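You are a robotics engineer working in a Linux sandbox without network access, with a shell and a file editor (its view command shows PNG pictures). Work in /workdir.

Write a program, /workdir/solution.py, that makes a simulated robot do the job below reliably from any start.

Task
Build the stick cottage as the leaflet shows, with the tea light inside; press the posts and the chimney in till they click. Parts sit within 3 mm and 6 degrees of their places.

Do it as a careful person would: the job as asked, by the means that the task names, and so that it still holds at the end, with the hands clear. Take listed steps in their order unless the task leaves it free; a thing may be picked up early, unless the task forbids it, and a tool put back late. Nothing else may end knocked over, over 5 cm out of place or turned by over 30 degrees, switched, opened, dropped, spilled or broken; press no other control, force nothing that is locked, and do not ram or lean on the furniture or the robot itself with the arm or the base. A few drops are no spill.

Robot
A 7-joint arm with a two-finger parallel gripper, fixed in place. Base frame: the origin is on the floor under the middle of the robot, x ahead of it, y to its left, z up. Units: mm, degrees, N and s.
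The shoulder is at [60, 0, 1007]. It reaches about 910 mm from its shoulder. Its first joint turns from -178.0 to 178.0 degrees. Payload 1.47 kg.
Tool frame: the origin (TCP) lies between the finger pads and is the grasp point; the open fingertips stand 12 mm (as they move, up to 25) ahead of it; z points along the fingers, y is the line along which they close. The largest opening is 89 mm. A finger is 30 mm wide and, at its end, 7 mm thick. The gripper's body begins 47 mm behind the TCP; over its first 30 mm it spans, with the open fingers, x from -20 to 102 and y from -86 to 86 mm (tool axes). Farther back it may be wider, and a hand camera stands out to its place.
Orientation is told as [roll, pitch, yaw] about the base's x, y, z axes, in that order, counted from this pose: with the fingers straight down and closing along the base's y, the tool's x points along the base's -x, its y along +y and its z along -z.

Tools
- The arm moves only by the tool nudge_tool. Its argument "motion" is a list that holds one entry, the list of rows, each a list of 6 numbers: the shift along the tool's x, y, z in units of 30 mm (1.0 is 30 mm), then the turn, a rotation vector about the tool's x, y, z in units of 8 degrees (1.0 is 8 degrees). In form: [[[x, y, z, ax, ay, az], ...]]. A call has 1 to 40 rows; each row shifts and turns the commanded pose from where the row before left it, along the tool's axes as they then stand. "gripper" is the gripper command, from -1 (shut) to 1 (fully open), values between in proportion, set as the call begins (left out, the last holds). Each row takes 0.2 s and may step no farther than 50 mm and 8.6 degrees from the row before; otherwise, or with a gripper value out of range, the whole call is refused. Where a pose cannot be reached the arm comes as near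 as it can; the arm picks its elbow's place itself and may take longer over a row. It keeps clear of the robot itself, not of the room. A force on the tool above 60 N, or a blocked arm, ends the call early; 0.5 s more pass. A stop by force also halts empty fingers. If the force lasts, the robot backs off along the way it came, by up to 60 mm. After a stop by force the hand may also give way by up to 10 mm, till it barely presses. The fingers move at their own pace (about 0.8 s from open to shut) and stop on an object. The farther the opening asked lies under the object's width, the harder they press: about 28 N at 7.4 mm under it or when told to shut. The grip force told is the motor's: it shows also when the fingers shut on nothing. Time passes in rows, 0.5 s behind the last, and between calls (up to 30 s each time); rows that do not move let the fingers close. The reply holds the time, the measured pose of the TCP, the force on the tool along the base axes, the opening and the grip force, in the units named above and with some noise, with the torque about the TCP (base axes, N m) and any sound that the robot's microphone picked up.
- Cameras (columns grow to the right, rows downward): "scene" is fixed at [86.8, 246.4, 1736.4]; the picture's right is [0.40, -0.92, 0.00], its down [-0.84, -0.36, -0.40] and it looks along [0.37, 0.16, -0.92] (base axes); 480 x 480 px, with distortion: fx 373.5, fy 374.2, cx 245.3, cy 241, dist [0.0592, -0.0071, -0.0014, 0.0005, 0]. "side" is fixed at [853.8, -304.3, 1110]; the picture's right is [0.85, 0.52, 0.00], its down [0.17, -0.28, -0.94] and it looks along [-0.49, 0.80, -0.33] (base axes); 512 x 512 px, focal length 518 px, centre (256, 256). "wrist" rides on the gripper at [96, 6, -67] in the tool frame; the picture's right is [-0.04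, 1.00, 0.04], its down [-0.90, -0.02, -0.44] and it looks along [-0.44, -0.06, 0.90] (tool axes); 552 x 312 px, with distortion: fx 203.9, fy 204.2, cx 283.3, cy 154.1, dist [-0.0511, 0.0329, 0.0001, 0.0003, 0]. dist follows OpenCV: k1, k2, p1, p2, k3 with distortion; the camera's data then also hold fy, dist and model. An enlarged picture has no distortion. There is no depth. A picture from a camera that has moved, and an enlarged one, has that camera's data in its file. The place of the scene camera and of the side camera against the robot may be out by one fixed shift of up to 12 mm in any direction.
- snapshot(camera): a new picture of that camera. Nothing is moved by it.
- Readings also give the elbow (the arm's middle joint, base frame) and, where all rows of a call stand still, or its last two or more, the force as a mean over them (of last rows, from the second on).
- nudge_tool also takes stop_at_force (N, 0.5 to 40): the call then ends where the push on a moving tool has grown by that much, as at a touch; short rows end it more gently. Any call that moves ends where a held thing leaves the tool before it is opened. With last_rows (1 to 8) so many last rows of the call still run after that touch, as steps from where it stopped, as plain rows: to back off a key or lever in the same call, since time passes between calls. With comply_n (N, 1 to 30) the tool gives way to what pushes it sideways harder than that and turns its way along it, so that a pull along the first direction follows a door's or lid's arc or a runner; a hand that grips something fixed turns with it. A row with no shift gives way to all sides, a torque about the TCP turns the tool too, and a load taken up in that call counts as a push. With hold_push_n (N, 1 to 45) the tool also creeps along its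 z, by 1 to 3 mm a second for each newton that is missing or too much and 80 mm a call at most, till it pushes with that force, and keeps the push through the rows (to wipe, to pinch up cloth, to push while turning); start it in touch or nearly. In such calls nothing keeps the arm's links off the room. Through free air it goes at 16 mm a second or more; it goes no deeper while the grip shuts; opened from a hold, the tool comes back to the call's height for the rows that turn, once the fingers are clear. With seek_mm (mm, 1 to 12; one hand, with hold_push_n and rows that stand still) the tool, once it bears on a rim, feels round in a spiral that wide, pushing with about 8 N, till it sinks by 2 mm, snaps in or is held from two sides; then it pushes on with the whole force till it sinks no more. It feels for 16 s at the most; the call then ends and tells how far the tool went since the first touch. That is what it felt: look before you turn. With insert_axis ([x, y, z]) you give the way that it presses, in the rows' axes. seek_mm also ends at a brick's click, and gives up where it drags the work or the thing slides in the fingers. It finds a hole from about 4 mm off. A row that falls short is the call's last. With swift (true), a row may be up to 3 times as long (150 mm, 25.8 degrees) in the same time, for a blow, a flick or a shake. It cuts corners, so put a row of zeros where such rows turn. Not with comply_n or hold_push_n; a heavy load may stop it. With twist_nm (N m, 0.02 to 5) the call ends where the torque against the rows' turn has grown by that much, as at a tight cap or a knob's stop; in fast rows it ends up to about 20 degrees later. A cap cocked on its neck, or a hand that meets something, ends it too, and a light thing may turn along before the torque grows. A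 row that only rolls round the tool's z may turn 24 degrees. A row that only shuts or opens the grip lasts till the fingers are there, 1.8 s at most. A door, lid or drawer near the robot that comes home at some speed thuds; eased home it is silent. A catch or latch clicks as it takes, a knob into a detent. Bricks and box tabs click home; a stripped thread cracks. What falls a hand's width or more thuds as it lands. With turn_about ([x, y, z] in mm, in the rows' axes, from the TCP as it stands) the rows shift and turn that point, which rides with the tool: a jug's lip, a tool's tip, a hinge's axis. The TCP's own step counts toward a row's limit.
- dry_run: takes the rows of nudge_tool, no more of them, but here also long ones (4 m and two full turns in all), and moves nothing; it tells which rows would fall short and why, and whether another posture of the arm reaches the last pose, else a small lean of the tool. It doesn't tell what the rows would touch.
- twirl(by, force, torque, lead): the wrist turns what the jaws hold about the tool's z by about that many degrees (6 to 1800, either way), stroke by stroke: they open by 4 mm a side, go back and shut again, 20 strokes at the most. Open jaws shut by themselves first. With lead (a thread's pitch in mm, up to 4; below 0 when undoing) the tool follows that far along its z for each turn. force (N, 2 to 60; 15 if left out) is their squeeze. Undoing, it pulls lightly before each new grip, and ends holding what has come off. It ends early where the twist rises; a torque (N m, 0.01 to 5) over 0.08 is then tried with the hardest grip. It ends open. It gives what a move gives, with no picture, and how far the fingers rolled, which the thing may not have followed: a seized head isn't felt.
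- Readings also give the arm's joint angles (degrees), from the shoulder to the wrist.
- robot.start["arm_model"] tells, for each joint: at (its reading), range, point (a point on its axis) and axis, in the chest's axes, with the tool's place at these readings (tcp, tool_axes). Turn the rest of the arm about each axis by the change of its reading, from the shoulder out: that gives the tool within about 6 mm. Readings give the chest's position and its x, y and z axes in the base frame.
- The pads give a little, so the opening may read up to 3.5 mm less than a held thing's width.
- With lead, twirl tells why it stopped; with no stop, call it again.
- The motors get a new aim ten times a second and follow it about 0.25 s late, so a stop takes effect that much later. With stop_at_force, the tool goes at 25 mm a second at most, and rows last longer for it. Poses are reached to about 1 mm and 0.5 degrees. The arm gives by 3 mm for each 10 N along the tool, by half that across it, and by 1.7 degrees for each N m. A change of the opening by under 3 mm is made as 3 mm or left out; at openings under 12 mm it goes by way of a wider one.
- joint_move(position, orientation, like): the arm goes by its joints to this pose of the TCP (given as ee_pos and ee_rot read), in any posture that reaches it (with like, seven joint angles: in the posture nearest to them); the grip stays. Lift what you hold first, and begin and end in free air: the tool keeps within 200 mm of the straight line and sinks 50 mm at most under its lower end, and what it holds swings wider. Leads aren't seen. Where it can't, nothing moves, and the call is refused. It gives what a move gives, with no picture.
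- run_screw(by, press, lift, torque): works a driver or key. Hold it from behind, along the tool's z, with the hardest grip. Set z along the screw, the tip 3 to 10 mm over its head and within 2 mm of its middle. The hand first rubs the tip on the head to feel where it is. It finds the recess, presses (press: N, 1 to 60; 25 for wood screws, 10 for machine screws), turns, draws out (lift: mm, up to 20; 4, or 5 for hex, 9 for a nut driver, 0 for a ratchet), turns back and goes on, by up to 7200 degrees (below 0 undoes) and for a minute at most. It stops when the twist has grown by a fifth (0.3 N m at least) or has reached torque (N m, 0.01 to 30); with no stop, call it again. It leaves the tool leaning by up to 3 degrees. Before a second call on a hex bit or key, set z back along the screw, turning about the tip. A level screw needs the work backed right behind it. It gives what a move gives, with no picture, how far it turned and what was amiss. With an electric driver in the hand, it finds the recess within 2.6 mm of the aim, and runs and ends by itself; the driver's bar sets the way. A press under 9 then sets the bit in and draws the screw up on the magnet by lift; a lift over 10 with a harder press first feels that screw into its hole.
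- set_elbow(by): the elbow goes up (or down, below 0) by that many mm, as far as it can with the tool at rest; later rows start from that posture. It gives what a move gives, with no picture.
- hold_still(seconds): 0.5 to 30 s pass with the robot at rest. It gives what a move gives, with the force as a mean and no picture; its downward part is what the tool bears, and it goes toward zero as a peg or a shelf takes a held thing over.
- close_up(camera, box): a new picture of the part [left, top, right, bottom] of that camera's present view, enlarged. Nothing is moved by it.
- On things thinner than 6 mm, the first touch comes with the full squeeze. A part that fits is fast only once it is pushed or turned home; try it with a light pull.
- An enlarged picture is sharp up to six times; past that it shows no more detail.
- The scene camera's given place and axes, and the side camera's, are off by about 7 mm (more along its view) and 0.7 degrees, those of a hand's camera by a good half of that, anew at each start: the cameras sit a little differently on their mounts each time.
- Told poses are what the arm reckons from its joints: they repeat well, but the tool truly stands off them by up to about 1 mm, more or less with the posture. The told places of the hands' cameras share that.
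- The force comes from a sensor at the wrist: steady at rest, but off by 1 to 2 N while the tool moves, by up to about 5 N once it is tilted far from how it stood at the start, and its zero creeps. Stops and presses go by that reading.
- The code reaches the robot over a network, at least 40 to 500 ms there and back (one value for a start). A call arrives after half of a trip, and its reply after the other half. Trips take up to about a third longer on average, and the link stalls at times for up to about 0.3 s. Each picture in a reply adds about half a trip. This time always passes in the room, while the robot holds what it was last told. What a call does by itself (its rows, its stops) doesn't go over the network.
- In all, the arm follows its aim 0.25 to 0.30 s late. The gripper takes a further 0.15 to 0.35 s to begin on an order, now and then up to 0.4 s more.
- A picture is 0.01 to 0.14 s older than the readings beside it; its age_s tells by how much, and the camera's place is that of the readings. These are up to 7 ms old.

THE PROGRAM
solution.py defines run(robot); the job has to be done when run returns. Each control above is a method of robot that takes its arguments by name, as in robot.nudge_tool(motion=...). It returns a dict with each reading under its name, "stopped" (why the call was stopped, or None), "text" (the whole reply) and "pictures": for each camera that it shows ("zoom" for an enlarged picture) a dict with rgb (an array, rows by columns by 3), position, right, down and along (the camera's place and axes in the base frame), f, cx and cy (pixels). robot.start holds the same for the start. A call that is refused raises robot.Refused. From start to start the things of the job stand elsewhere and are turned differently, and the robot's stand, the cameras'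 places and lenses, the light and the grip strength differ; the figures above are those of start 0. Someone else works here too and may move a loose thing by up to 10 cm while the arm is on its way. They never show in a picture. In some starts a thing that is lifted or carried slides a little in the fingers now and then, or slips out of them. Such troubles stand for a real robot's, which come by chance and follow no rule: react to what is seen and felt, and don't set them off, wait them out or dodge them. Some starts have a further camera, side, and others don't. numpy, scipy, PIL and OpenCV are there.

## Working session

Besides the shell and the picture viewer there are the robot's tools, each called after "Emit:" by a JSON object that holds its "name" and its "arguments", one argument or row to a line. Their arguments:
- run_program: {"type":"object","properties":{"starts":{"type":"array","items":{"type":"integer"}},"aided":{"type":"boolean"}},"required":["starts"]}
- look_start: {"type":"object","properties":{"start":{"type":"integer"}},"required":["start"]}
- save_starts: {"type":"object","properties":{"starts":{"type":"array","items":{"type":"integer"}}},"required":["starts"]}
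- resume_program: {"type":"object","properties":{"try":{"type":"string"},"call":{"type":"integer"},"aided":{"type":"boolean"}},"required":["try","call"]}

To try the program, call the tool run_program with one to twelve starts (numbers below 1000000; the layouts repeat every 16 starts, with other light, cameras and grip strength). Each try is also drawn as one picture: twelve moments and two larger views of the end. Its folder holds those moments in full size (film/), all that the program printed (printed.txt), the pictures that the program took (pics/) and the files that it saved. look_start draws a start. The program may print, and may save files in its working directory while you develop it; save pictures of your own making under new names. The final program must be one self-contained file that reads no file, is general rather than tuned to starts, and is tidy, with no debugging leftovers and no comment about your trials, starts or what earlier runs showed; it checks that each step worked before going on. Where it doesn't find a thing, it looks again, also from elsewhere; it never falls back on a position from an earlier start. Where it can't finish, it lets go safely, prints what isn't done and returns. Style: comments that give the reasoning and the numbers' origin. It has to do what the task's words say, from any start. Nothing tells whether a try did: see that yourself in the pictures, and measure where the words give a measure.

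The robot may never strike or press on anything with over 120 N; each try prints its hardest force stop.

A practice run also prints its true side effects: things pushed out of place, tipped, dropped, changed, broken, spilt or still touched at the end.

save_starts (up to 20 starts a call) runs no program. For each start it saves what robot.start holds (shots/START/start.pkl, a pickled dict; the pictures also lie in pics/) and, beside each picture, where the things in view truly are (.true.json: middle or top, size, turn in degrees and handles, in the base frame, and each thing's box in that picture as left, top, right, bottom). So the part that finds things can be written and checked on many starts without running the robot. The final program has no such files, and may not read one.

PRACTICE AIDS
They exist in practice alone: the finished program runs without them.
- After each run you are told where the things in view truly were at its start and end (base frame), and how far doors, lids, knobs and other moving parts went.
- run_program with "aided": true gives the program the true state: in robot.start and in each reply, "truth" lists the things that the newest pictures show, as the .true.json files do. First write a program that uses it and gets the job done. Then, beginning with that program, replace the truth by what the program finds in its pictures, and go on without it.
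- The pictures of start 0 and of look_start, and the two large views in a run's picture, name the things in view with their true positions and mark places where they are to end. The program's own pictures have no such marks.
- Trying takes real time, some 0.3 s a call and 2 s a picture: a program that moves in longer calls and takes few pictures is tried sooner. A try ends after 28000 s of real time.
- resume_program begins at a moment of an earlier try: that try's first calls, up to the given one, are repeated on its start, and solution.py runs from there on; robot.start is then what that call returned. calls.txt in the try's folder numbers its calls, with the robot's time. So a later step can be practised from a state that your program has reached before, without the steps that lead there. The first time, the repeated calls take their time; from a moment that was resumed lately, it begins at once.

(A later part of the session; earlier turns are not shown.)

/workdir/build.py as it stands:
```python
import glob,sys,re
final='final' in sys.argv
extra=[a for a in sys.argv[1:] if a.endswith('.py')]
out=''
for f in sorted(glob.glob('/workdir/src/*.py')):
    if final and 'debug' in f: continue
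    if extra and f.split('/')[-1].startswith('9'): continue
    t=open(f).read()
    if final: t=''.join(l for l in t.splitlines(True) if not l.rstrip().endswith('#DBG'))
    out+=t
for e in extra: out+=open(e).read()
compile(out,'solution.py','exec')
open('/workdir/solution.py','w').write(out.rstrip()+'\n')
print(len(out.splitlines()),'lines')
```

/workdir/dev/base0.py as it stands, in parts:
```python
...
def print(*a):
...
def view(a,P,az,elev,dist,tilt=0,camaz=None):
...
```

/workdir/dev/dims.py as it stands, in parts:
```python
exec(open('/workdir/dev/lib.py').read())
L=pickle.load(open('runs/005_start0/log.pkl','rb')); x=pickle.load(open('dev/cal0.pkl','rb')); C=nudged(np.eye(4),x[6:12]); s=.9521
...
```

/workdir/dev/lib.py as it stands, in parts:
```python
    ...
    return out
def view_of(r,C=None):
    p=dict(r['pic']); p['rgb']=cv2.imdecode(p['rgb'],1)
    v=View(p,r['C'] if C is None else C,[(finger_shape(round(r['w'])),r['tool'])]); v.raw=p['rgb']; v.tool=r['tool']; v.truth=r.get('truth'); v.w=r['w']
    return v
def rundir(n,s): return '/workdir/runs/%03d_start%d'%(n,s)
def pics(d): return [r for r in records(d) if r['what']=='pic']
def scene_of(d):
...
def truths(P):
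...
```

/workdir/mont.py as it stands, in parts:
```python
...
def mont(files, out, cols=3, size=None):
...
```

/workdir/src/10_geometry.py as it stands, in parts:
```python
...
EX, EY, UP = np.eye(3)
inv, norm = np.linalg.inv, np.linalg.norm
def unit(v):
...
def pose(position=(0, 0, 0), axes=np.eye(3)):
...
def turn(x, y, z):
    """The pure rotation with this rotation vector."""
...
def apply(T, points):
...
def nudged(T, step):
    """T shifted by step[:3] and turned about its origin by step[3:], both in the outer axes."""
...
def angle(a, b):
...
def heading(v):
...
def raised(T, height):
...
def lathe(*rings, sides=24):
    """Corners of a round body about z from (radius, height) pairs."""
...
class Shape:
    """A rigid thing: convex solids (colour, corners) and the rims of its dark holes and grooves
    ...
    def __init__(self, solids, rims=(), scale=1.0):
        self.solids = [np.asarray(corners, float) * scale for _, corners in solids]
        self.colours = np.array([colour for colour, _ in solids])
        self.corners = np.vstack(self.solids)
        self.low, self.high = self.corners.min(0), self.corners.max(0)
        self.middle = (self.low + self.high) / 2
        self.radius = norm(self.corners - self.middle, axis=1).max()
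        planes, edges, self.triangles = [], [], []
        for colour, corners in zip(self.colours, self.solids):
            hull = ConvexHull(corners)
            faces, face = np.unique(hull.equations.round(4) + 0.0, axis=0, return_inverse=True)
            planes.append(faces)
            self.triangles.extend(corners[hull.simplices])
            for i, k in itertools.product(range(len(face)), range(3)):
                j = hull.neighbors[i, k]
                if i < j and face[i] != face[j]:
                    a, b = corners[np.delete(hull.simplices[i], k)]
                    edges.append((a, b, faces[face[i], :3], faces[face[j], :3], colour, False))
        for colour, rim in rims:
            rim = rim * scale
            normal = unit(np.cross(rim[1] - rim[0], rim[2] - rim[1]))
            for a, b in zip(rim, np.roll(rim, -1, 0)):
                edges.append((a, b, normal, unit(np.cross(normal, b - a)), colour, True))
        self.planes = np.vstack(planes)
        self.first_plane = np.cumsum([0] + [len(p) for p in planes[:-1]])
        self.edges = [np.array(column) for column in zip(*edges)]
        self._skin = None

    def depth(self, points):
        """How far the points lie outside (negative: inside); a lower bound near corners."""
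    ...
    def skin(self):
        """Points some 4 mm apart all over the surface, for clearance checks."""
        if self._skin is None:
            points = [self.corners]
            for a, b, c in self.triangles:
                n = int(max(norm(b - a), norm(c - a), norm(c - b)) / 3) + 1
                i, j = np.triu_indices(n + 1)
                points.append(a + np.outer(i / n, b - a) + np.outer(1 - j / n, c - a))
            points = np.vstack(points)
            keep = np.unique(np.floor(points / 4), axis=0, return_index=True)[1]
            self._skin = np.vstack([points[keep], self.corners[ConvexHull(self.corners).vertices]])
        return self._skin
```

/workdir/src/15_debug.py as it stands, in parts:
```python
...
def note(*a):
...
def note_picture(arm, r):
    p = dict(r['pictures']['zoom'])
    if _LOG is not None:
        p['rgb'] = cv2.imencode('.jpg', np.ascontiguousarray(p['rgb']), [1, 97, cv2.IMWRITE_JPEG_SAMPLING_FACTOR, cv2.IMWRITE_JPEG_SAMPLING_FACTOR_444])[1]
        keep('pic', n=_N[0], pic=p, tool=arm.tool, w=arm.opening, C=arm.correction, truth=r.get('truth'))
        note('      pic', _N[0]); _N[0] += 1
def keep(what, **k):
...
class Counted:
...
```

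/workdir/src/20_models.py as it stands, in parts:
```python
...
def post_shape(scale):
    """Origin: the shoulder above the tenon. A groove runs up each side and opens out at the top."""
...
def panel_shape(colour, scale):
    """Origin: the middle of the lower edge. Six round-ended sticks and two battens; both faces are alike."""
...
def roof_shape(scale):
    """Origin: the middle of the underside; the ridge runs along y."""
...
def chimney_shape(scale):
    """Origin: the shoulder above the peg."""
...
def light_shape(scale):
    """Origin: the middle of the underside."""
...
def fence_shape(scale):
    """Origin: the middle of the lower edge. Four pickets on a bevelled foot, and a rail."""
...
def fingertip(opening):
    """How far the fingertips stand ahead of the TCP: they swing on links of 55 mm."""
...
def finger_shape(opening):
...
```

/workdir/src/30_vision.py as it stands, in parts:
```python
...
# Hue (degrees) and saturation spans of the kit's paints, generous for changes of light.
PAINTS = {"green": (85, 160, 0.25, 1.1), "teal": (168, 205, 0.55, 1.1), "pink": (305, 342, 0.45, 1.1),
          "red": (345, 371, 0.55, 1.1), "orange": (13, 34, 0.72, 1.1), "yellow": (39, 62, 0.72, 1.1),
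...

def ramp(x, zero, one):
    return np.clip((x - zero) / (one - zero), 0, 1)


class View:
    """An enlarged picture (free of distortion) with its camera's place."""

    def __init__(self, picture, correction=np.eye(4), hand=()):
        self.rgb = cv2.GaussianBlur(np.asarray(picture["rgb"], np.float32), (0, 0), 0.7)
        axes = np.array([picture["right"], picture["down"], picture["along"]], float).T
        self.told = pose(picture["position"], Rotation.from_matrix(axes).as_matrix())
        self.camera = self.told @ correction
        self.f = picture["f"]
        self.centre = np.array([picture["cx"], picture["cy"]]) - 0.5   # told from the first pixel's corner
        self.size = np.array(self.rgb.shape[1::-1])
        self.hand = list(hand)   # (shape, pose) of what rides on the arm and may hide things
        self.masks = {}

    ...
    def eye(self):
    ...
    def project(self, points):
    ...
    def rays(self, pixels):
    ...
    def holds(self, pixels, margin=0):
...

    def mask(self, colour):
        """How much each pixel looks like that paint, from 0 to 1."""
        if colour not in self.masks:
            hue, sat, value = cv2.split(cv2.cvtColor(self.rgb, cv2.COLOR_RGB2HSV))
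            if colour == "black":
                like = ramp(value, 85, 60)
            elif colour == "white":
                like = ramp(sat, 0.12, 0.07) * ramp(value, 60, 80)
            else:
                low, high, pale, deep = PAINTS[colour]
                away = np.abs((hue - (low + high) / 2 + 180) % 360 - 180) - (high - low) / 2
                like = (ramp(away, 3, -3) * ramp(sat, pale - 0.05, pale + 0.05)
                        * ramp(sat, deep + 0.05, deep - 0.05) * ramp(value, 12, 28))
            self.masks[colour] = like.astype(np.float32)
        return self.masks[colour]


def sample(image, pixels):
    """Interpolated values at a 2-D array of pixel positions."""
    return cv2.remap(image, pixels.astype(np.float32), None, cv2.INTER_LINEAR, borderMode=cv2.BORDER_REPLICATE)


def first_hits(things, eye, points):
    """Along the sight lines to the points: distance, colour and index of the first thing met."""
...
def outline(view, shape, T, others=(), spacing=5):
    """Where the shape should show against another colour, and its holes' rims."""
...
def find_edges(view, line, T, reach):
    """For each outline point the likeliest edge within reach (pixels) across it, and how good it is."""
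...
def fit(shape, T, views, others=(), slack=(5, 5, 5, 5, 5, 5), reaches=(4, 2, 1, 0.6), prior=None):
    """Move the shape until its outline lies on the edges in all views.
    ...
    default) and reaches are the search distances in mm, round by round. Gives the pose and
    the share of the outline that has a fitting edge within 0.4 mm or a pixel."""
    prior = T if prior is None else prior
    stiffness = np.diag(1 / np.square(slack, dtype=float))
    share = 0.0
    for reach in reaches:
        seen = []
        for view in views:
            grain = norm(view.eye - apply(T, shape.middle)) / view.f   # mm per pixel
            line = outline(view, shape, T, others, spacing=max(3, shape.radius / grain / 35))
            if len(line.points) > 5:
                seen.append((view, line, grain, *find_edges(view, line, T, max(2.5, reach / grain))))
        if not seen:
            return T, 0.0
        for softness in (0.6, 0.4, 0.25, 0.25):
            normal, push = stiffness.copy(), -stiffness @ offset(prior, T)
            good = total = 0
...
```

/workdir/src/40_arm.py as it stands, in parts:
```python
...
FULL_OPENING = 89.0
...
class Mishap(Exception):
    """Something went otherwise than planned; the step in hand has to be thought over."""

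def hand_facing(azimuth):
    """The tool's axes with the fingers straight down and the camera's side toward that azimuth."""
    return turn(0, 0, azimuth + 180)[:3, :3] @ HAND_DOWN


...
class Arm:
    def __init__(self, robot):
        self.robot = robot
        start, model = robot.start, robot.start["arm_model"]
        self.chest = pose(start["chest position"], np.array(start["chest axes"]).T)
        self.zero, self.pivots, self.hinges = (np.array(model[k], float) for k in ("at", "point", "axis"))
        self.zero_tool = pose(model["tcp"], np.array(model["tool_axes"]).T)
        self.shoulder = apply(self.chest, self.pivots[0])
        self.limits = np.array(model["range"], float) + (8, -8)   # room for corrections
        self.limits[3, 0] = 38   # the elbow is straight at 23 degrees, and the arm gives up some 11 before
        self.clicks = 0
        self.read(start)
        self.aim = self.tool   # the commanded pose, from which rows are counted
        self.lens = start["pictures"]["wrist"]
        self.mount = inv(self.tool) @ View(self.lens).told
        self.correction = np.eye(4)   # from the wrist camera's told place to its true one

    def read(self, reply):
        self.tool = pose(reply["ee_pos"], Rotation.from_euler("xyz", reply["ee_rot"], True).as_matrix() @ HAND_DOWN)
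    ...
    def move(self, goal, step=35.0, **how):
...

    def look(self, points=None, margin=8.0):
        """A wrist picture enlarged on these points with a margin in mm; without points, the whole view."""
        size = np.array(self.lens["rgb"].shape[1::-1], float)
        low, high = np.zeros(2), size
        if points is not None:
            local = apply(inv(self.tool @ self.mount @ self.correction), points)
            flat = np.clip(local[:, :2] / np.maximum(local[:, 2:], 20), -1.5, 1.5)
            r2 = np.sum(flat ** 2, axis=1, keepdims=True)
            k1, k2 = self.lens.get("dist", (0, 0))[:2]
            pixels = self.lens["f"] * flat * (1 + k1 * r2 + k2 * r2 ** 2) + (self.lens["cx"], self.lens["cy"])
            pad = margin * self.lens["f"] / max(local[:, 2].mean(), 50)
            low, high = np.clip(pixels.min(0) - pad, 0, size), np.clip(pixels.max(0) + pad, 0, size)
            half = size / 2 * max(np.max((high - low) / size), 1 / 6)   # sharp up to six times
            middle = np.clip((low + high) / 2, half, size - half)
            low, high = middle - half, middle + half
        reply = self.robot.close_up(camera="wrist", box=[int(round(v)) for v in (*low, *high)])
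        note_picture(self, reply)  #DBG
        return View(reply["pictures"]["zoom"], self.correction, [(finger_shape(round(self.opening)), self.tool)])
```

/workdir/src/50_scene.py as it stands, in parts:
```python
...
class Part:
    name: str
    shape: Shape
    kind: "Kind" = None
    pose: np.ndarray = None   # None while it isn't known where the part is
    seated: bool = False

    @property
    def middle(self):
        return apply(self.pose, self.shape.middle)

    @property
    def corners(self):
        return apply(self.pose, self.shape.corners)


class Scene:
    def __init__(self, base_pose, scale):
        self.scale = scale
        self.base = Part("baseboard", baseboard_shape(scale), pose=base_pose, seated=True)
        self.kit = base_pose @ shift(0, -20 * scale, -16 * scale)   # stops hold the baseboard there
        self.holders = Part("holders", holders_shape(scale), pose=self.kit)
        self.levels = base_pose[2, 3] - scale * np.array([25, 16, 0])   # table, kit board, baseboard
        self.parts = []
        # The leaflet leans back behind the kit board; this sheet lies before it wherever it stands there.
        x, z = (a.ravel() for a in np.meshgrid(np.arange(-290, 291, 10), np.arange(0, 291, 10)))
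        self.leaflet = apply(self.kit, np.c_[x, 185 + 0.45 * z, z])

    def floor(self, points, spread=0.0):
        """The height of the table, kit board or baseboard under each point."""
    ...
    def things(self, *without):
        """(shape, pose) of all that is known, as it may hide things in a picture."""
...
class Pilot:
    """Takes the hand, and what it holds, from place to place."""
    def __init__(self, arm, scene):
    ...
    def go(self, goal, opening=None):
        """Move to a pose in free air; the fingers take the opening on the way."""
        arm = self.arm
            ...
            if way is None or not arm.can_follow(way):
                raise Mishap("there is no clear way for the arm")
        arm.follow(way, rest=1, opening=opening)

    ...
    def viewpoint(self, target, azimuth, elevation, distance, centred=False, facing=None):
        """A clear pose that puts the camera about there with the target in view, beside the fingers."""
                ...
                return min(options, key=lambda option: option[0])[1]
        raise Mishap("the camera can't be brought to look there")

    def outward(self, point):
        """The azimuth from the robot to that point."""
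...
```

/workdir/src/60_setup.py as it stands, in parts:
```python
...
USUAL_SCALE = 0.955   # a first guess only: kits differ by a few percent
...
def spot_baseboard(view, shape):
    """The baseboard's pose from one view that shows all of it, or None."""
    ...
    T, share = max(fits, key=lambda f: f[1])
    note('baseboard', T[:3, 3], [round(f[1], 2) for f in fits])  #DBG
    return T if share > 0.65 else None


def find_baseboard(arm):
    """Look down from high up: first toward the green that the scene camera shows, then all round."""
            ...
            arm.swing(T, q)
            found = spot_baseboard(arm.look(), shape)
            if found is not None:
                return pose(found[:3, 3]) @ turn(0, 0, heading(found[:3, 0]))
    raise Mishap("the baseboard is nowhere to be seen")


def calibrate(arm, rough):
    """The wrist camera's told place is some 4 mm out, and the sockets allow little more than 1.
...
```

```bash
cd /workdir && python3 - <<'EOF'
s=open('src/30_vision.py').read()
s=s.replace('''    def __init__(self, picture, correction=np.eye(4), hand=()):
        self.rgb = cv2.GaussianBlur(np.asarray(picture["rgb"], np.float32), (0, 0), 0.7)''','''    def __init__(self, picture, correction=np.eye(4), balance=1.0, hand=()):
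        self.rgb = cv2.GaussianBlur(np.float32(np.asarray(picture["rgb"]) * balance), (0, 0), 0.7)''')
s=s.replace('''                like = ramp(sat, 0.12, 0.07) * ramp(value, 60, 80)''','''                blue = (self.rgb[..., 2] - self.rgb[..., 0]) / (value + 1)   # 0.1 on the grey kit board
                like = ramp(sat, 0.2, 0.1) * ramp(blue, 0.075, 0.045) * ramp(value, 50, 70)''')
s=s.replace('''    return cv2.remap(image, pixels.astype(np.float32), None, cv2.INTER_LINEAR, borderMode=cv2.BORDER_REPLICATE)''','''    pieces = np.array_split(np.float32(pixels), len(pixels) // 30000 + 1)   # remap takes 32767 rows at most
    return np.concatenate([cv2.remap(image, p, None, cv2.INTER_LINEAR, borderMode=cv2.BORDER_REPLICATE) for p in pieces])''')
s=s.replace('''    def mask(self, colour):''','''    def grain(self, point):
        """The size of a pixel at that point, in mm."""
        return norm(point - self.eye) / self.f

    def silhouette(self, solids):
        image = np.zeros(self.rgb.shape[:2], np.uint8)
        for corners in solids:
            if np.min((corners - self.eye) @ self.camera[:3, 2]) > 5:
                cv2.fillConvexPoly(image, cv2.convexHull(self.project(corners).round().astype(np.int32)), 1)
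        return image > 0

    def mask(self, colour):''')
s=s.replace("grain = norm(view.eye - apply(T, shape.middle)) / view.f   # mm per pixel","grain = view.grain(apply(T, shape.middle))")
open('src/30_vision.py','w').write(s)

s=open('src/40_arm.py').read()
s=s.replace('''to its true one
''','''to its true one
        self.balance = np.ones(3)     # gains that take out its colour cast
''')
s=s.replace('''        return View(reply["pictures"]["zoom"], self.correction, [(finger_shape(round(self.opening)), self.tool)])''','''        fingers = [(finger_shape(round(self.opening)), self.tool)]
        return View(reply["pictures"]["zoom"], self.correction, self.balance, fingers)''')
open('src/40_arm.py','w').write(s)

s=open('src/15_debug.py').read()
s=s.replace("C=arm.correction,","C=arm.correction, B=arm.balance,")
open('src/15_debug.py','w').write(s)

s=open('dev/lib.py').read()
s=s.replace("def view_of(r,C=None):","def view_of(r,C=None,B=None):").replace("r['C'] if C is None else C,[","r['C'] if C is None else C,r.get('B',1.0) if B is None else B,[")
open('dev/lib.py','w').write(s)

s=open('src/60_setup.py').read()
s=s.replace('''def calibrate(''','''def colour_balance(view, scene):
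    """Gains that give the kit board beside the baseboard its own bluish grey, as it shows next to white."""
    spots = [(x, y, 0) for x in range(-135, 136, 9) for y in range(-153, 154, 9) if abs(x) > 108 or y < -105]
    pixels = view.project(apply(scene.kit, np.array(spots) * scene.scale))
    colours = sample(view.rgb, pixels[view.holds(pixels)][None])[0]
    return np.array([0.935, 1, 1.04]) / np.median(colours / np.maximum(colours[:, 1:2], 1), axis=0)


def calibrate(''')
open('src/60_setup.py','w').write(s)
EOF
cat > src/25_kinds.py <<'EOF'
@dataclass
class Grip:
    """A way to hold a part. The hand may come from any side round the closing axis."""
    anchor: tuple     # the point that should lie between the pads
    axis: np.ndarray  # the fingers close along this
    width: float
    bite: float       # how far the fingertips should pass the anchor
    least: float      # how far within a pad's edges the anchor has to lie at least
    cost: float = 0.0


@dataclass
class Kind:
    colour: str       # the paint by which it is spotted
    folds: int        # it looks the same at so many turns about its z
    rests: list       # how else than upright it can lie on a level top
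    grips: list
    entry: float      # how far it goes into its seat
    clicks: bool = False


ROUND = 24
ON_SIDE, ON_HEAD = turn(90, 0, 0), turn(180, 0, 0)
POST = Kind("wood", 4, [ON_SIDE], [Grip((0, 0, 70), EY, 16, 14, 2)], 10, clicks=True)
LIGHT = Kind("white", ROUND, [ON_SIDE, turn(136, 0, 0)], [Grip((0, 0, 16), EY, 36, 5, 1)], 12)
ROOF = Kind("red", 2, [ON_SIDE, turn(0, 135, 0)], [Grip((0, 0, 64), EX, 14, 5, 1)], 9)
CHIMNEY = Kind("orange", ROUND, [ON_SIDE, ON_HEAD], [Grip((0, 0, 21), EY, 19, 12, 2)], 9, clicks=True)
FENCE = Kind("white", 2, [ON_SIDE], [Grip((0, 0, 33), EY, 4, 8, 2), Grip((0, 0, 32), EX, 60, 8, 0.5, 30)], 12)


def panel_kind(colour):
    # Between the battens and over the window and door, the faces are flat.
    return Kind(colour, 2, [ON_SIDE], [Grip((0, 0, 71), EY, 2.4, 10, 4)], 83)


EOF
cat > src/70_finding.py <<'EOF'
# ----------------------------------------------------------------------------
# Finding loose parts, however they lie, in views from several sides.
# ----------------------------------------------------------------------------


def paint_cue(view, colour, known):
    """Two layers: where the paint shows and no known thing accounts for it, and where the view is free."""
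    like = view.mask(colour).copy()
    if colour in ("wood", "white"):
        # The table, the floor and the leaflet have these colours too, but over wide and even areas.
        value, pixel = view.rgb.max(2), 330 / view.f
        window = np.ones((int(5 / pixel) * 2 + 1,) * 2, np.uint8)
        contrast = 1 - cv2.erode(value, window) / (cv2.dilate(value, window) + 1)
        if colour == "wood":
            like *= ramp(contrast, 0.18, 0.35)
        else:
            like *= ramp(contrast, 0.06, 0.14) * ramp(cv2.blur(like, (int(90 / pixel),) * 2), 0.75, 0.5)
    taken = view.silhouette([apply(T, corners) for shape, T in known
                             for paint, corners in zip(shape.colours, shape.solids) if paint == colour])
    like[taken] *= 0.35
    free = ~view.silhouette([apply(T, corners) for shape, T in view.hand for corners in shape.solids])
    free[[0, -1]] = free[:, [0, -1]] = False
    return np.float32(np.dstack([like * free, free]))


def coverage(views, cues, points):
    """For each row of points, the share that shows in the paint. Fewer than two views don't count in full."""
    sums = sum(sample(cue, view.project(points)).mean(1) for view, cue in zip(views, cues))
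    return sums[:, 0] / np.maximum(sums[:, 1] + 0.3, 2.3)


def painted_points(shape, colour, count):
    """Points spread evenly over those faces of the shape that have the paint, a little in from its outline."""
    points = Shape([(colour, c) for c, paint in zip(shape.solids, shape.colours) if paint == colour]).skin
    points = points[shape.depth(points) > -0.1]
    chosen, distance = [], norm(points - points.mean(0), axis=1)
    for _ in range(count):
        chosen.append(points[distance.argmax()])
        distance = np.minimum(distance, norm(points - chosen[-1], axis=1))
    return chosen + unit(points.mean(0) - chosen)


def likely_poses(part, views, scene, centre, reach, most=6):
    """Poses within reach of the centre at which all views show the part's paint: many random
    ones are tried, and the best of them are shaken, less and less, into place."""
    kind, random = part.kind, np.random.default_rng(0)
    cues = [paint_cue(view, kind.colour, scene.things(part)) for view in views]
    model = painted_points(part.shape, kind.colour, 60) - part.shape.middle
    hull = part.shape.hull - part.shape.middle

    x, y = (a.ravel() for a in np.meshgrid(*[np.arange(-reach, reach, 6.0)] * 2))
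    ground = (centre + np.c_[x, y, 0 * x])[np.hypot(x, y) < reach]
    ground[:, 2] = scene.floor(ground)
    seeds = np.vstack([ground + h * UP for h in np.arange(3, 20 + 1.5 * part.shape.radius, 8)])
    likeness = coverage(views, cues, seeds[:, None])
    if likeness.max() < 0.2:
        return []
    seeds = seeds[random.choice(len(seeds), 12000, p=likeness ** 8 / np.sum(likeness ** 8))]

    # Most tries stand upright or lie as the part can on a level top; a third lean any way.
    rests = np.array([np.eye(4)] * len(kind.rests) + kind.rests)[:, :3, :3]
    R = Rotation.from_rotvec(np.outer(random.uniform(0, 2 * np.pi, len(seeds)), UP)).as_matrix()
    R = R @ rests[random.integers(len(rests), size=len(seeds))]
    leaning = random.random(len(seeds)) < 1 / 3
    R[leaning] = Rotation.from_quat(random.normal(size=(leaning.sum(), 4))).as_matrix()
    at = seeds - np.einsum("nij,nj->ni", R, model[random.integers(len(model), size=len(seeds))])
    at[:, 2] = scene.floor(at) - (R[:, 2] @ hull.T).min(1)

    def merit(R, at):
        lowest = at[:, 2] + (R[:, 2] @ hull.T).min(1)
        sunk, afloat = scene.levels[0] - 1 - lowest, lowest - scene.floor(at) - 3
        return (coverage(views, cues, at[:, None] + model @ R.transpose(0, 2, 1))
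                - 0.03 * np.maximum(sunk, 0) - 0.003 * np.maximum(afloat, 0))

    def best_apart(score, count, apart):
        """The best tries that differ in place or in how the part's bulk lies."""
        bulk = (R @ np.cov(model.T) @ R.transpose(0, 2, 1)).reshape(-1, 9) / model.std()
        marks, left, chosen = np.c_[at, bulk / 2, R[:, :, 2] * 10], score.copy(), []
        while len(chosen) < count and left.max() > 0.6 * score.max():
            chosen.append(left.argmax())
            left[norm(marks - marks[chosen[-1]], axis=1) < apart] = -1
        return chosen

    chosen = best_apart(merit(R, at), 50, 10)
    R, at, rows = R[chosen], at[chosen], np.arange(len(chosen))
    for size in np.geomspace(4, 0.6, 14):
        jolts = random.normal(size=(len(at), 24, 6)) * size * random.random((len(at), 24, 1))
        jolts[:, 0] = 0
        turns = Rotation.from_rotvec(jolts[..., 3:].reshape(-1, 3) * 1.5 / part.shape.radius).as_matrix()
        R, at = turns @ R.repeat(24, axis=0), (at[:, None] + jolts[..., :3]).reshape(-1, 3)
        score = merit(R, at)
        best = rows * 24 + score.reshape(-1, 24).argmax(1)
        R, at, score = R[best], at[best], score[best]
    return [(pose(at[i], R[i]) @ pose(-part.shape.middle), score[i]) for i in best_apart(score, most, 8)]


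def spot(part, views, scene, centre, reach):
    """The part's likeliest pose in these views, by paint and then by outline, and how well it shows (0 to 1)."""
    found = [(None, 0.0)]
    for T, painted in likely_poses(part, views, scene, centre, reach):
        middle = apply(T, part.shape.middle)
        near = sorted((v for v in views if v.holds(v.project(middle))), key=lambda v: v.grain(middle))[:5]
        for spin in (0, 30, 60) if part.kind is POST else (0,):   # its paint hardly tells how a post is turned
            fitted, share = fit(part.shape, T @ turn(0, 0, spin), near, scene.things(part), (4, 4, 4, 8, 8, 15), (4, 2, 1))
            note('   cand', part.name, apply(inv(scene.kit), middle).round(), round(angle(T[:3, 2], UP)), painted, share)  #DBG
            found.append((fitted, np.sqrt(painted * share)))
    return max(found, key=lambda f: f[1])


EOF
python3 - <<'EOF'
s=open('/workdir/src/10_geometry.py').read()
s=s.replace('''        self.low, self.high =''','''        self.hull = self.corners[ConvexHull(self.corners).vertices]
        self.low, self.high =''').replace("self._skin = np.vstack([points[keep], self.corners[ConvexHull(self.corners).vertices]])","self._skin = np.vstack([points[keep], self.hull])")
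open('/workdir/src/10_geometry.py','w').write(s)
s=open('/workdir/src/50_scene.py').read()
s=s.replace('kind: "Kind" = None','kind: Kind = None').replace("return apply(self.pose, self.shape.corners)","return apply(self.pose, self.shape.hull)")
s=s.replace('''        self.parts = []
''','''        # In the order in which they are best looked for: large and plainly coloured ones first.
        stock = [(1, "roof", roof_shape(scale), ROOF)]
        stock += [(count, name, panel_shape(colour, scale), panel_kind(colour)) for count, name, colour in
                  ((1, "plain wall", "pink"), (2, "window panel", "teal"), (1, "door panel", "yellow"))]
        stock += [(1, "chimney", chimney_shape(scale), CHIMNEY), (1, "tea light", light_shape(scale), LIGHT),
                  (4, "post", post_shape(scale), POST), (2, "fence", fence_shape(scale), FENCE)]
        self.parts = [Part(*rest) for count, *rest in stock for _ in range(count)]
''')
open('/workdir/src/50_scene.py','w').write(s)
EOF
cat >> dev/lib.py <<'EOF'
TN={'roof':'stick roof','plain wall':'plain wall panel','window panel':'window panel','door panel':'door panel','chimney':'chimney','tea light':'battery tea light','post':'grooved post','fence':'picket fence'}
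def versus(part,T,TT):
    c=apply(T,part.shape.middle); t=min([t for t in TT if t['name']==TN[part.name]],key=lambda t:norm(c-t['centre']))
    per=360/part.kind.folds
    return c-t['centre'],(heading(T[:3,0])-t['yaw']+per/2)%per-per/2,angle(T[:3,2],UP),t['tilt']
EOF
cat > dev/det.py <<'EOF'
import sys; sys.path.insert(0,'/workdir/dev')
import lib
from lib import *
lib.VERBOSE='-v' in sys.argv
for s in [int(a) for a in sys.argv[1:] if a!='-v']:
    d=rundir(8,s); P=pics(d); sc=scene_of(d); B=colour_balance(view_of(P[1]),sc); V=[view_of(p,B=B) for p in P[10:18]]; TT=truths(P)
    t0=time.time(); out=[]
    for part in sc.parts:
        T,q=spot(part,V,sc,sc.kit[:3,3],560)
        if T is None: out.append(part.name+' NONE'); continue
        part.pose=T; e,y,tl,tt=versus(part,T,TT)
        bad=norm(e)>4 or (abs(y)>8 and part.kind.folds<9 and part.name!='roof') or abs(tl-tt)>10
        out.append('%s %.2f %.1f%s'%(part.name[:4],q,norm(e),' BAD(y%.0f t%.0f/%d)'%(y,tl,tt) if bad else ''))
    print(s,'%.0fs'%(time.time()-t0),' | '.join(out),flush=True)
EOF
export OMP_NUM_THREADS=1 OPENBLAS_NUM_THREADS=1; (python3 dev/det.py 0 1 2 3 5 6 & python3 dev/det.py 7 8 9 10 11 12; wait)
```

```text
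7 19s roof 0.64 2.5 | plai 0.62 3.1 | wind 0.39 17.0 BAD(y-11 t146/0) | wind 0.34 37.1 BAD(y-88 t89/0) | door 0.54 1.0 | chim 0.57 3.0 | tea  0.70 2.3 | post 0.69 1.4 | post 0.64 2.6 | post 0.59 4.7 BAD(y3 t1/0) | post 0.58 2.5 | fenc 0.62 435.0 BAD(y-3 t25/0) | fenc 0.64 551.9 BAD(y-2 t25/0)
0 19s roof 0.77 0.6 | plai 0.71 1.7 | wind 0.70 1.8 | wind 0.41 3.1 | door 0.45 5.1 BAD(y1 t4/0) | chim 0.59 2.8 | tea  0.62 2.7 | post 0.67 1.5 | post 0.65 2.2 | post 0.66 3.5 | post 0.61 2.1 | fenc 0.63 394.4 BAD(y11 t27/0) | fenc 0.77 2.7
1 18s roof 0.58 3.8 | plai 0.59 4.1 BAD(y0 t3/0) | wind 0.34 16.5 BAD(y-20 t50/0) | wind 0.29 23.1 BAD(y-79 t94/0) | door 0.31 5.6 BAD(y-7 t15/0) | chim 0.11 7.9 BAD(y-1 t166/85) | tea  0.67 2.1 | post 0.50 4.0 BAD(y-11 t5/0) | post 0.46 3.1 | post 0.48 5.3 BAD(y-5 t0/0) | post 0.44 0.8 BAD(y-12 t180/0) | fenc 0.77 4.3 BAD(y1 t4/0) | fenc 0.59 516.4 BAD(y4 t119/0)
8 19s roof 0.78 0.7 | plai 0.78 2.3 | wind 0.41 36.9 BAD(y-80 t84/0) | wind 0.37 18.1 BAD(y-16 t143/0) | door 0.53 1.5 | chim 0.27 0.6 BAD(y6 t114/85) | tea  0.66 2.7 | post 0.69 2.3 | post 0.68 1.7 | post 0.64 1.0 | post 0.64 0.5 | fenc 0.62 322.6 BAD(y-2 t146/0) | fenc 0.62 373.0 BAD(y3 t28/0)
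9 19s roof 0.68 2.2 | plai 0.77 2.5 | wind 0.52 25.2 BAD(y-72 t82/0) | wind 0.64 0.6 | door 0.48 5.0 BAD(y0 t6/0) | chim 0.62 1.6 | tea  0.74 1.3 | post 0.69 0.7 | post 0.65 2.0 BAD(y-5 t180/0) | post 0.62 1.9 BAD(y-1 t179/0) | post 0.60 1.4 BAD(y-7 t180/0) | fenc 0.60 519.6 BAD(y2 t25/0) | fenc 0.62 371.9 BAD(y3 t33/0)
2 20s roof 0.74 1.7 | plai 0.70 1.4 BAD(y-0 t178/0) | wind 0.40 31.3 BAD(y-34 t124/0) | wind 0.58 2.8 | door 0.61 3.1 | chim 0.62 2.5 | tea  0.45 537.1 BAD(y4 t60/0) | post 0.70 1.4 | post 0.70 1.5 | post 0.69 2.9 BAD(y1 t180/0) | post 0.67 3.8 BAD(y0 t179/0) | fenc 0.66 494.4 BAD(y-15 t153/0) | fenc 0.65 318.4 BAD(y-23 t37/0)
3 19s roof 0.82 0.3 | plai 0.71 1.9 BAD(y0 t177/0) | wind 0.43 14.1 BAD(y0 t159/0) | wind 0.51 1.4 | door 0.46 4.7 BAD(y0 t6/0) | chim 0.50 2.4 BAD(y-7 t57/85) | tea  0.51 605.7 BAD(y5 t75/0) | post 0.77 1.9 | post 0.69 2.5 | post 0.67 3.9 | post 0.66 2.2 | fenc 0.54 543.2 BAD(y78 t99/0) | fenc 0.68 4.0 BAD(y-1 t11/0)
10 20s roof 0.27 20.5 BAD(y-87 t132/0) | plai 0.59 5.7 BAD(y0 t8/0) | wind 0.36 9.3 BAD(y-0 t14/0) | wind 0.20 19.5 BAD(y74 t96/0) | door 0.37 3.5 | chim 0.27 16.3 BAD(y-4 t118/85) | tea  0.62 1.3 | post 0.56 1.4 | post 0.56 4.5 BAD(y-4 t0/0) | post 0.53 1.3 | post 0.51 0.4 BAD(y-2 t178/0) | fenc 0.68 4.6 BAD(y-0 t179/0) | fenc 0.59 283.4 BAD(y-3 t147/0)
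5 19s roof 0.73 1.7 | plai 0.59 2.6 BAD(y-1 t175/0) | wind 0.39 39.9 BAD(y-90 t90/0) | wind 0.51 3.4 | door 0.55 5.9 BAD(y-0 t1/0) | chim 0.62 4.2 BAD(y-1 t84/85) | tea  0.71 2.1 BAD(y-7 t10/0) | post 0.69 0.7 | post 0.64 2.0 | post 0.64 4.2 BAD(y3 t0/0) | post 0.60 1.3 | fenc 0.74 4.4 BAD(y1 t177/0) | fenc 0.61 577.1 BAD(y2 t61/0)
11 19s roof 0.75 1.3 | plai 0.67 1.8 | wind 0.36 11.3 BAD(y-2 t22/0) | wind 0.28 16.7 BAD(y66 t81/0) | door 0.27 16.7 BAD(y-5 t17/0) | chim 0.40 8.1 BAD(y4 t28/85) | tea  0.73 16.0 BAD(y-2 t155/21) | post 0.57 2.3 BAD(y-9 t1/0) | post 0.55 0.5 | post 0.53 1.1 | post 0.35 363.2 BAD(y-1 t134/0) | fenc 0.78 3.1 | fenc 0.58 571.9 BAD(y-7 t26/0)
6 18s roof 0.78 1.8 | plai 0.39 5.1 BAD(y-0 t167/0) | wind 0.61 1.1 | wind 0.50 3.1 | door 0.58 2.9 | chim 0.55 3.1 BAD(y-1 t116/90) | tea  0.67 3.8 | post 0.79 3.6 | post 0.71 2.2 | post 0.65 1.8 | post 0.60 3.5 | fenc 0.66 524.4 BAD(y-35 t118/0) | fenc 0.57 436.0 BAD(y6 t22/0)
12 18s roof 0.72 1.6 | plai 0.77 2.1 BAD(y0 t178/0) | wind 0.56 0.9 | wind 0.36 24.2 BAD(y-37 t112/0) | door 0.34 18.7 BAD(y0 t151/0) | chim 0.42 3.3 BAD(y6 t31/85) | tea  0.74 0.5 | post 0.73 2.5 | post 0.71 3.4 | post 0.68 2.0 | post 0.65 2.7 | fenc 0.68 559.9 BAD(y8 t23/0) | fenc 0.67 311.5 BAD(y-90 t93/0)
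```

```bash
cd /workdir && python3 - <<'EOF'
import sys; sys.path.insert(0,'dev')
from lib import *
# colour statistics at true places
import collections
def true_pose(part,t):
    return pose(t['centre'])@turn(0,0,t['yaw'])@pose(-part.shape.middle)
S=collections.defaultdict(list)
for s in (0,1,2,3,5,6,7,8,9,10,11,12):
    d=rundir(8,s); P=pics(d); sc=scene_of(d); B=colour_balance(view_of(P[1]),sc); V=[view_of(p,B=B) for p in P[10:18]]; TT=truths(P)
    used=[]
    for part in sc.parts:
        t=[t for t in TT if t['name']==TN[part.name] and t not in used][0]; used.append(t); part.pose=true_pose(part,t)
    acc=collections.defaultdict(list)
    for v in V:
        hsv=cv2.cvtColor(v.rgb,cv2.COLOR_RGB2HSV)
        yy,xx=np.mgrid[0:315,0:552]; px=np.c_[xx.ravel(),yy.ravel()]
        th=sc.things()+v.hand
        _,col,wh=first_hits(th,v.eye,v.eye+v.rays(px))
        names=['base','hold']+[p.name for p in sc.parts]+['hand']
        for i in set(wh)-{-1}:
            for c in set(col[wh==i]):
                m=cv2.erode(((wh==i)&(col==c)).reshape(315,552).astype(np.uint8),np.ones((5,5) if names[i] not in('fence',) else (3,3),np.uint8))>0
                if m.any(): acc[names[i]+'/'+c].append(hsv[m])
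        p=v.project(apply(sc.kit,np.array([(x,-180,-9) for x in range(-400,400,20)]+[(x,200,-9) for x in (-420,-380,-340,340,380,420)])*sc.scale)); p=p[v.holds(p)]
        if len(p): acc['table'].append(sample(hsv,p[None].round())[0])
    for k in acc: S[k].append(np.percentile(np.vstack(acc[k]),[15,50,85],axis=0))
for k in sorted(S):
    a=np.array(S[k]); print('%-20s'%k,'H',a[:,1,0].round().astype(int),int(a[:,0,0].min()),int(a[:,2,0].max()),'S',(a[:,1,1]*100).astype(int),int(a[:,0,1].min()*100),int(a[:,2,1].max()*100))
EOF
```

```text
base/green           H [117 114 115 114 116 116 122 109 108 119 111 121] 107 123 S [42 43 41 40 41 41 37 40 45 35 45 37] 33 46
base/wood            H [39 37 37 38 38 39 42 32 33 42 35 40] 30 43 S [34 32 30 28 31 32 29 28 29 27 33 29] 25 36
chimney/orange       H [27 18 23 25 24 28 27 17 21 27 25 22] 14 35 S [79 64 74 79 81 88 81 71 76 74 78 77] 31 91
door panel/brown     H [23 24 28 23 28 30 25 23 21 25 27 24] 19 31 S [63 57 61 54 63 65 62 60 59 54 61 62] 47 68
door panel/yellow    H [44 44 48 45 49 50 46 44 43 46 48 45] 41 50 S [88 83 90 80 93 94 88 85 85 77 83 85] 71 96
fence/white          H [34 44 42 67 36 43 47 37 35 45 34 38] 24 221 S [3 3 6 3 5 6 3 3 4 3 3 3] 0 16
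hand/black           H [40 62 43 38 50 72 59 64 70 39 37 56] 17 320 S [ 6  6 10  8  6  7  7  7  8  9  9  9] 2 20
hold/wood            H [36 36 37 33 33 40 40 34 37 39 35 35] 30 43 S [37 35 33 33 32 35 35 33 35 34 33 33] 25 43
plain wall/pink      H [332 331 338 332 339 341 334 332 330 333 337 333] 329 342 S [77 76 76 75 79 78 77 76 77 71 73 75] 69 80
post/wood            H [35 35 36 33 33 39 37 31 35 40 39 39] 28 41 S [42 40 45 42 40 48 44 41 43 43 42 45] 35 57
roof/brown           H [23 18 25 23 22 24 29 24 22 27 23 21] 14 29 S [53 53 65 56 54 54 56 53 55 53 55 55] 48 72
roof/red             H [359 353   1 359 358   1   7   1 357   6 359 357] 0 359 S [77 79 82 78 78 78 82 76 80 78 75 79] 73 87
roof/wood            H [34 30 36 35 33 36 40 34 33 38 34 33] 28 40 S [37 35 41 36 34 38 34 34 37 33 32 36] 28 49
roof/yellow          H [45 40 46 45 44 46 49 45 44 48 45 44] 37 49 S [87 84 95 88 87 86 90 81 89 75 83 85] 67 96
table                H [23 38 36 27 20 24 28 24 38 30 30 38] 18 39 S [23 30 37 24 30 23 21 27 29 28 23 35] 18 41
tea light/white      H [ 40  51  43 193 153 343  60 223  52 193 172  75] 7 356 S [ 4  2  2 10  1  6  2  1  0  3  1  1] 0 13
tea light/yellow     H [33 35 41 44 38 36 34 45 42 38] 32 45 S [14 48 61 49 34 45 48 45 43 51] 13 67
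window panel/teal    H [185 184 190 185 191 193 186 185 182 185 190 187] 180 193 S [87 83 87 83 91 90 87 85 87 77 82 83] 64 94
window panel/white   H [46 45 50 47 50 52 47 47 45 47 49 47] 36 53 S [24 21 26 24 27 27 26 25 25 22 21 24] 15 38
```

```bash
cd /workdir && cat >> dev/lib.py <<'EOF'
def set_truth(sc,TT):
    used=[]
    for part in sc.parts:
        t=[t for t in TT if t['name']==TN[part.name] and t not in used][0]; used.append(t); part.pose=pose(t['centre'])@turn(0,0,t['yaw'])@pose(-part.shape.middle)
EOF
python3 - <<'EOF'
import sys; sys.path.insert(0,'dev')
import lib
from lib import *
lib.VERBOSE=True
s=7
d=rundir(8,s); P=pics(d); sc=scene_of(d); B=colour_balance(view_of(P[1]),sc); V=[view_of(p,B=B) for p in P[10:18]]; TT=truths(P)
part=sc.parts[2]
T,q=spot(part,V,sc,sc.kit[:3,3],560)
cues=[paint_cue(v,'teal',sc.things()) for v in V]; cw=[paint_cue(v,'white',sc.things()) for v in V]
set_truth(sc,TT)
m=painted_points(part.shape,'teal',60)
for p in sc.parts[2:4]: print([sample(c,v.project(apply(p.pose,m))[None]).mean(1)[0].round(2) for v,c in zip(V,cues)])
ims=[]
for i in (0,1,2):
    im=cv2.cvtColor((cues[i][...,0]*255).astype(np.uint8),cv2.COLOR_GRAY2BGR)
    for p in sc.parts[2:4]:
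        for q in V[i].project(apply(p.pose,m)): cv2.circle(im,tuple(int(round(a)) for a in q),0,(0,0,255),-1)
    ims.append(im)
ims+=[cv2.cvtColor((cw[i][...,0]*255).astype(np.uint8),cv2.COLOR_GRAY2BGR) for i in (5,6,7)]
mont(ims,'v/show.png',3)
EOF
```

```text
   cand window panel [-190.   -6.   50.] 33 0.5331869125366211 0.2738909454036761
   cand window panel [-185.   -5.   55.] 148 0.5217059850692749 0.29884978039667065
   cand window panel [-187.   -6.   51.] 149 0.5067546963691711 0.20658182995897034
   cand window panel [-191.   -9.   40.] 158 0.5022106766700745 0.2704730594820097
   cand window panel [-202.   -4.   57.] 41 0.5010003447532654 0.2757337346435238
   cand window panel [-194.   -6.   51.] 30 0.4995895028114319 0.22433862149222186
[array([0.25, 0.5 ], dtype=float32), array([0.38, 1.  ], dtype=float32), array([0.53, 1.  ], dtype=float32), array([0.48, 1.  ], dtype=float32), array([0., 0.], dtype=float32), array([0., 1.], dtype=float32), array([0., 0.], dtype=float32), array([0., 0.], dtype=float32)]
[array([0.51, 1.  ], dtype=float32), array([0.38, 1.  ], dtype=float32), array([0.45, 1.  ], dtype=float32), array([0.53, 1.  ], dtype=float32), array([0., 0.], dtype=float32), array([0.  , 0.29], dtype=float32), array([0., 0.], dtype=float32), array([0., 0.], dtype=float32)]
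```

View /workdir/v/show.png

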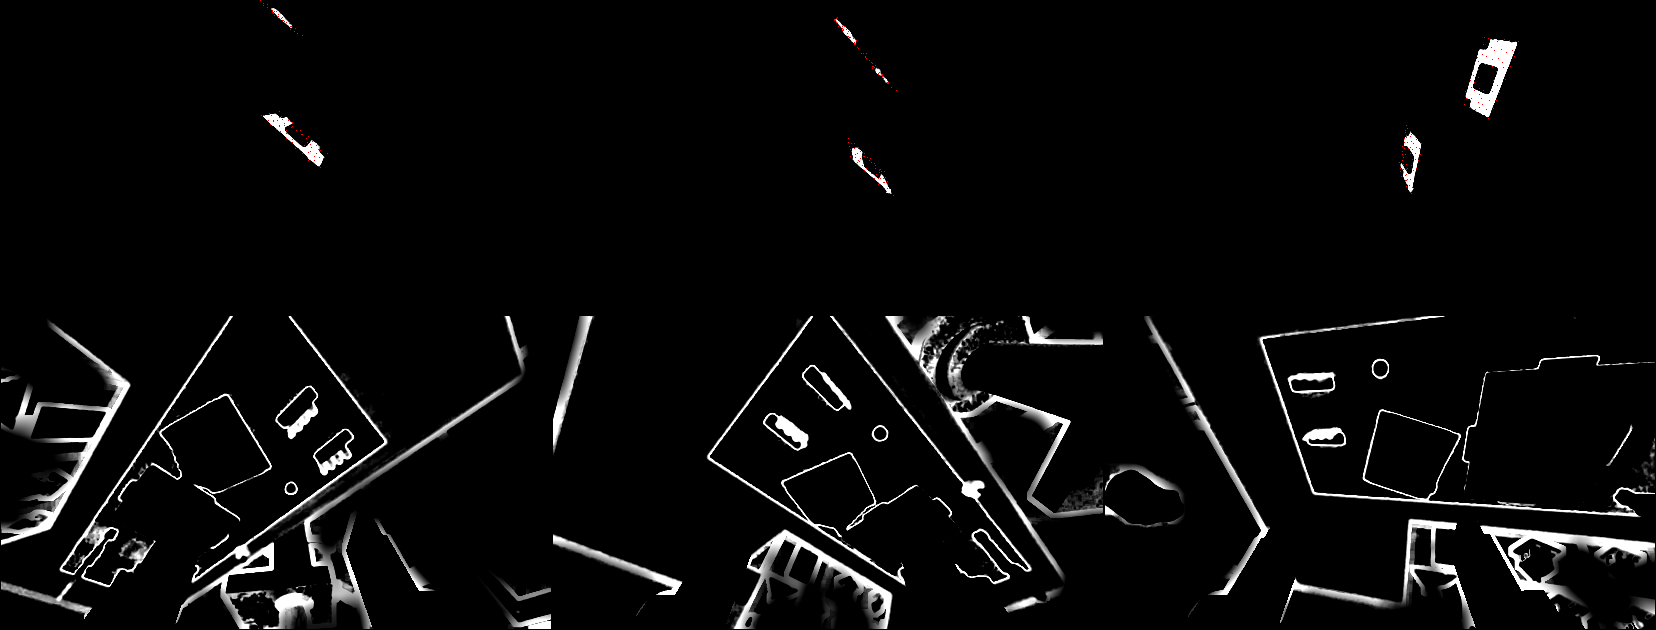

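```bash
cd /workdir && python3 - <<'EOF'
s=open('src/30_vision.py').read()
a=s.index('PAINTS = '); b=s.index('def ramp')
s=s[:a]+'''PAINTS = {"green": (85, 160, 0.25, 1.1), "teal": (168, 203, 0.35, 1.1), "pink": (310, 346, 0.35, 1.1),
          "red": (348, 373, 0.55, 1.1), "orange": (12, 35, 0.62, 1.1), "yellow": (38, 60, 0.6, 1.1),
          "wood": (24, 50, 0.22, 0.64), "brown": (10, 35, 0.42, 0.76)}


'''+s[b:]
open('src/30_vision.py','w').write(s)

s=open('src/40_arm.py').read()
a=s.index('    def look(')
s=s[:a]+'''    def enlarge(self, low=(0, 0), high=(1, 1)):
        """A new wrist picture of the part between these shares of the whole view's width and height."""
        size = np.tile(self.lens["rgb"].shape[1::-1], 2)
        reply = self.robot.close_up(camera="wrist", box=[int(round(v)) for v in np.r_[low, high] * size])
        note_picture(self, reply)  #DBG
        fingers = [(finger_shape(round(self.opening)), self.tool)]
        return View(reply["pictures"]["zoom"], self.correction, self.balance, fingers)

    def look(self, points, margin=8.0):
        """A wrist picture enlarged on these points, with a margin in mm."""
        size = np.array(self.lens["rgb"].shape[1::-1], float)
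        local = apply(inv(self.tool @ self.mount @ self.correction), points)
        flat = np.clip(local[:, :2] / np.maximum(local[:, 2:], 20), -1.5, 1.5)
        r2 = np.sum(flat ** 2, axis=1, keepdims=True)
        k1, k2 = self.lens.get("dist", (0, 0))[:2]
        pixels = self.lens["f"] * flat * (1 + k1 * r2 + k2 * r2 ** 2) + (self.lens["cx"], self.lens["cy"])
        pad = margin * self.lens["f"] / max(local[:, 2].mean(), 50)
        low, high = np.clip((pixels.min(0) - pad) / size, 0, 1), np.clip((pixels.max(0) + pad) / size, 0, 1)
        half = max(*(high - low), 1 / 6) / 2   # sharp up to six times
        middle = np.clip((low + high) / 2, half, 1 - half)
        return self.enlarge(middle - half, middle + half)

    def tiles(self):
        """Most of the view as four enlarged pictures: in the plain one thin parts lose their colour."""
        return [self.enlarge((x, y), (x + 0.43, y + 0.43)) for x in (0.08, 0.49) for y in (0, 0.4)]


'''
open('src/40_arm.py','w').write(s)

s=open('src/60_setup.py').read()
s=s.replace('''            found = spot_baseboard(arm.look(), shape)
            if found is not None:
                return pose(found[:3, 3]) @ turn(0, 0, heading(found[:3, 0]))''','''            view = arm.enlarge()
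            found = spot_baseboard(view, shape)
            if found is not None:
                scene = Scene(pose(found[:3, 3]) @ turn(0, 0, heading(found[:3, 0])), USUAL_SCALE)
                arm.balance = colour_balance(view, scene)
                return scene''')
a=s.index('def calibrate(')
s=s[:a]+'''def feel_lawn(pilot):
    """The baseboard's height, by a light touch with the shut fingertips where a picture shows bare lawn."""
    arm, scene = pilot.arm, pilot.scene
    view = arm.look(scene.base.corners)
    spots = apply(scene.base.pose, np.array([(0, 75, 0), (55, 28, 0), (-55, 28, 0)]) * scene.scale)
    bare = sample(view.mask("green"), view.project(spots[:, None] + lathe((7, 0), (14, 0), (21, 0)))).mean(1)
    spot = spots[bare.argmax()]
    T = pose(spot + fingertip(0) * UP, hand_facing(pilot.outward(spot)))
    pilot.go(raised(T, 130), opening=0)
    arm.move(raised(T, 10))
    if not arm.move(raised(T, -8), step=2, touch=3):
        raise Mishap("the baseboard isn't felt where it is seen")
    height = arm.tool[2, 3] - fingertip(0)
    arm.move(raised(T, 130))
    return height


def calibrate(arm, guess):
    """The wrist camera's told place is some 4 mm out, and the sockets allow little more than 1. Views of
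    the baseboard from all round and one touch give its true place, the baseboard's pose and the kit's scale."""
    pilot, shape, rough = Pilot(arm, guess), guess.base.shape, guess.base.pose
    outward, matches = pilot.outward(rough[:3, 3]), []
    # The hand turns and tips from view to view. The distances keep the fingertips over the tallest parts.
    for aside, elevation, distance in ((0, 85, 300), (-60, 64, 270), (-125, 64, 270), (-100, 48, 320), (-80, 88, 270),
                                       (0, 64, 270), (100, 48, 320), (125, 64, 270), (80, 88, 270)):
        pilot.go(pilot.viewpoint(rough[:3, 3], outward + aside, elevation, distance, True, outward + aside))
        view = arm.look(guess.base.corners, 18)
        T = spot_baseboard(view, shape)
        if T is not None:
            line = outline(view, shape, T, spacing=4)
            found, quality = find_edges(view, line, T, 2)
            matches.append((view, line, found, quality * view.grain(T[:3, 3])))
    if len(matches) < 5:
        raise Mishap("the baseboard shows too badly to measure it")
    # Unknowns, with how far each may be expected off: the baseboard's pose, the camera's, the scale.
    spread = np.array([30, 30, 30, 0.01, 0.01, 5, 4, 4, 4, 0.5, 0.5, 0.5, 0.05])

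    def misses(x, height):
        T, correction, rows = nudged(rough, x[:6]), nudged(np.eye(4), x[6:12]), []
        for view, line, found, weight in matches:
            view.camera = view.told @ correction
            points = apply(T if height is None else raised(T, height - T[2, 3]), line.points * (1 + x[12]))
            rows.append(np.sum((view.project(points) - found) * line.normals, axis=1) * weight)
        return np.r_[np.concatenate(rows) / 0.3, x / spread]

    def solve(x, height=None):
        x = least_squares(misses, x, x_scale=spread, args=(height,)).x
        x = least_squares(misses, x, x_scale=spread, args=(height,), loss="soft_l1").x
        if height is not None:
            x[2] = height - rough[2, 3]
        note('calibration', x, 'scale', str(USUAL_SCALE * (1 + x[12]))[:6], 'mad', 0.3 * np.median(np.abs(misses(x, height))))  #DBG
        arm.correction = nudged(np.eye(4), x[6:12])
        return x, Scene(nudged(rough, x[:6]), USUAL_SCALE * (1 + x[12]))

    x, seen = solve(np.zeros(13))
    return solve(x, feel_lawn(Pilot(arm, seen)))[1]


'''
s=s.replace("    note('baseboard', T[:3, 3], [round(f[1], 2) for f in fits])  #DBG\n","")
open('src/60_setup.py','w').write(s)

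s=open('src/50_scene.py').read()
s=s.replace('''    def outward(''','''    def look_round(self, centre, distance):
        """Wide views of a place from four sides, beginning on the side where the camera is."""
        views = []
        for aside in np.array([65, 150, -150, -65]) * (1 if self.arm.joints[6] < 0 else -1):
            try:
                self.go(self.viewpoint(centre, self.outward(centre) + aside, 54, distance, centred=True), FULL_OPENING)
            except NoWay:
                continue
            views += self.arm.tiles()
        return views

    def outward(''')
s=s.replace('raise Mishap("there is no clear way','raise NoWay("there is no clear way').replace('''raise Mishap("the camera can't''','''raise NoWay("the camera can't''')
open('src/50_scene.py','w').write(s)
s=open('src/40_arm.py').read()
s=s.replace('''def hand_facing''','''class NoWay(Mishap):
    """The arm can't get where it should without touching something."""


def hand_facing''')
open('src/40_arm.py','w').write(s)
EOF
cat > dev/e4.py <<'EOF'
def run(robot):
    robot=Counted(robot)
    try:
        arm=Arm(robot)
        scene=calibrate(arm,find_baseboard(arm)); pilot=Pilot(arm,scene); s=scene.scale
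        keep('scene',base=scene.base.pose,scale=s,start={k:v for k,v in robot.start.items() if k!='pictures'},lens=dict(arm.lens))
        for x,y in ((-300,-10),(0,-70),(320,-20)):
            pilot.look_round(apply(scene.kit,np.array([x,y,30])*s),330)
    except Exception: note(traceback.format_exc())
EOF
python3 build.py dev/e4.py
```

```text
1150 lines
```

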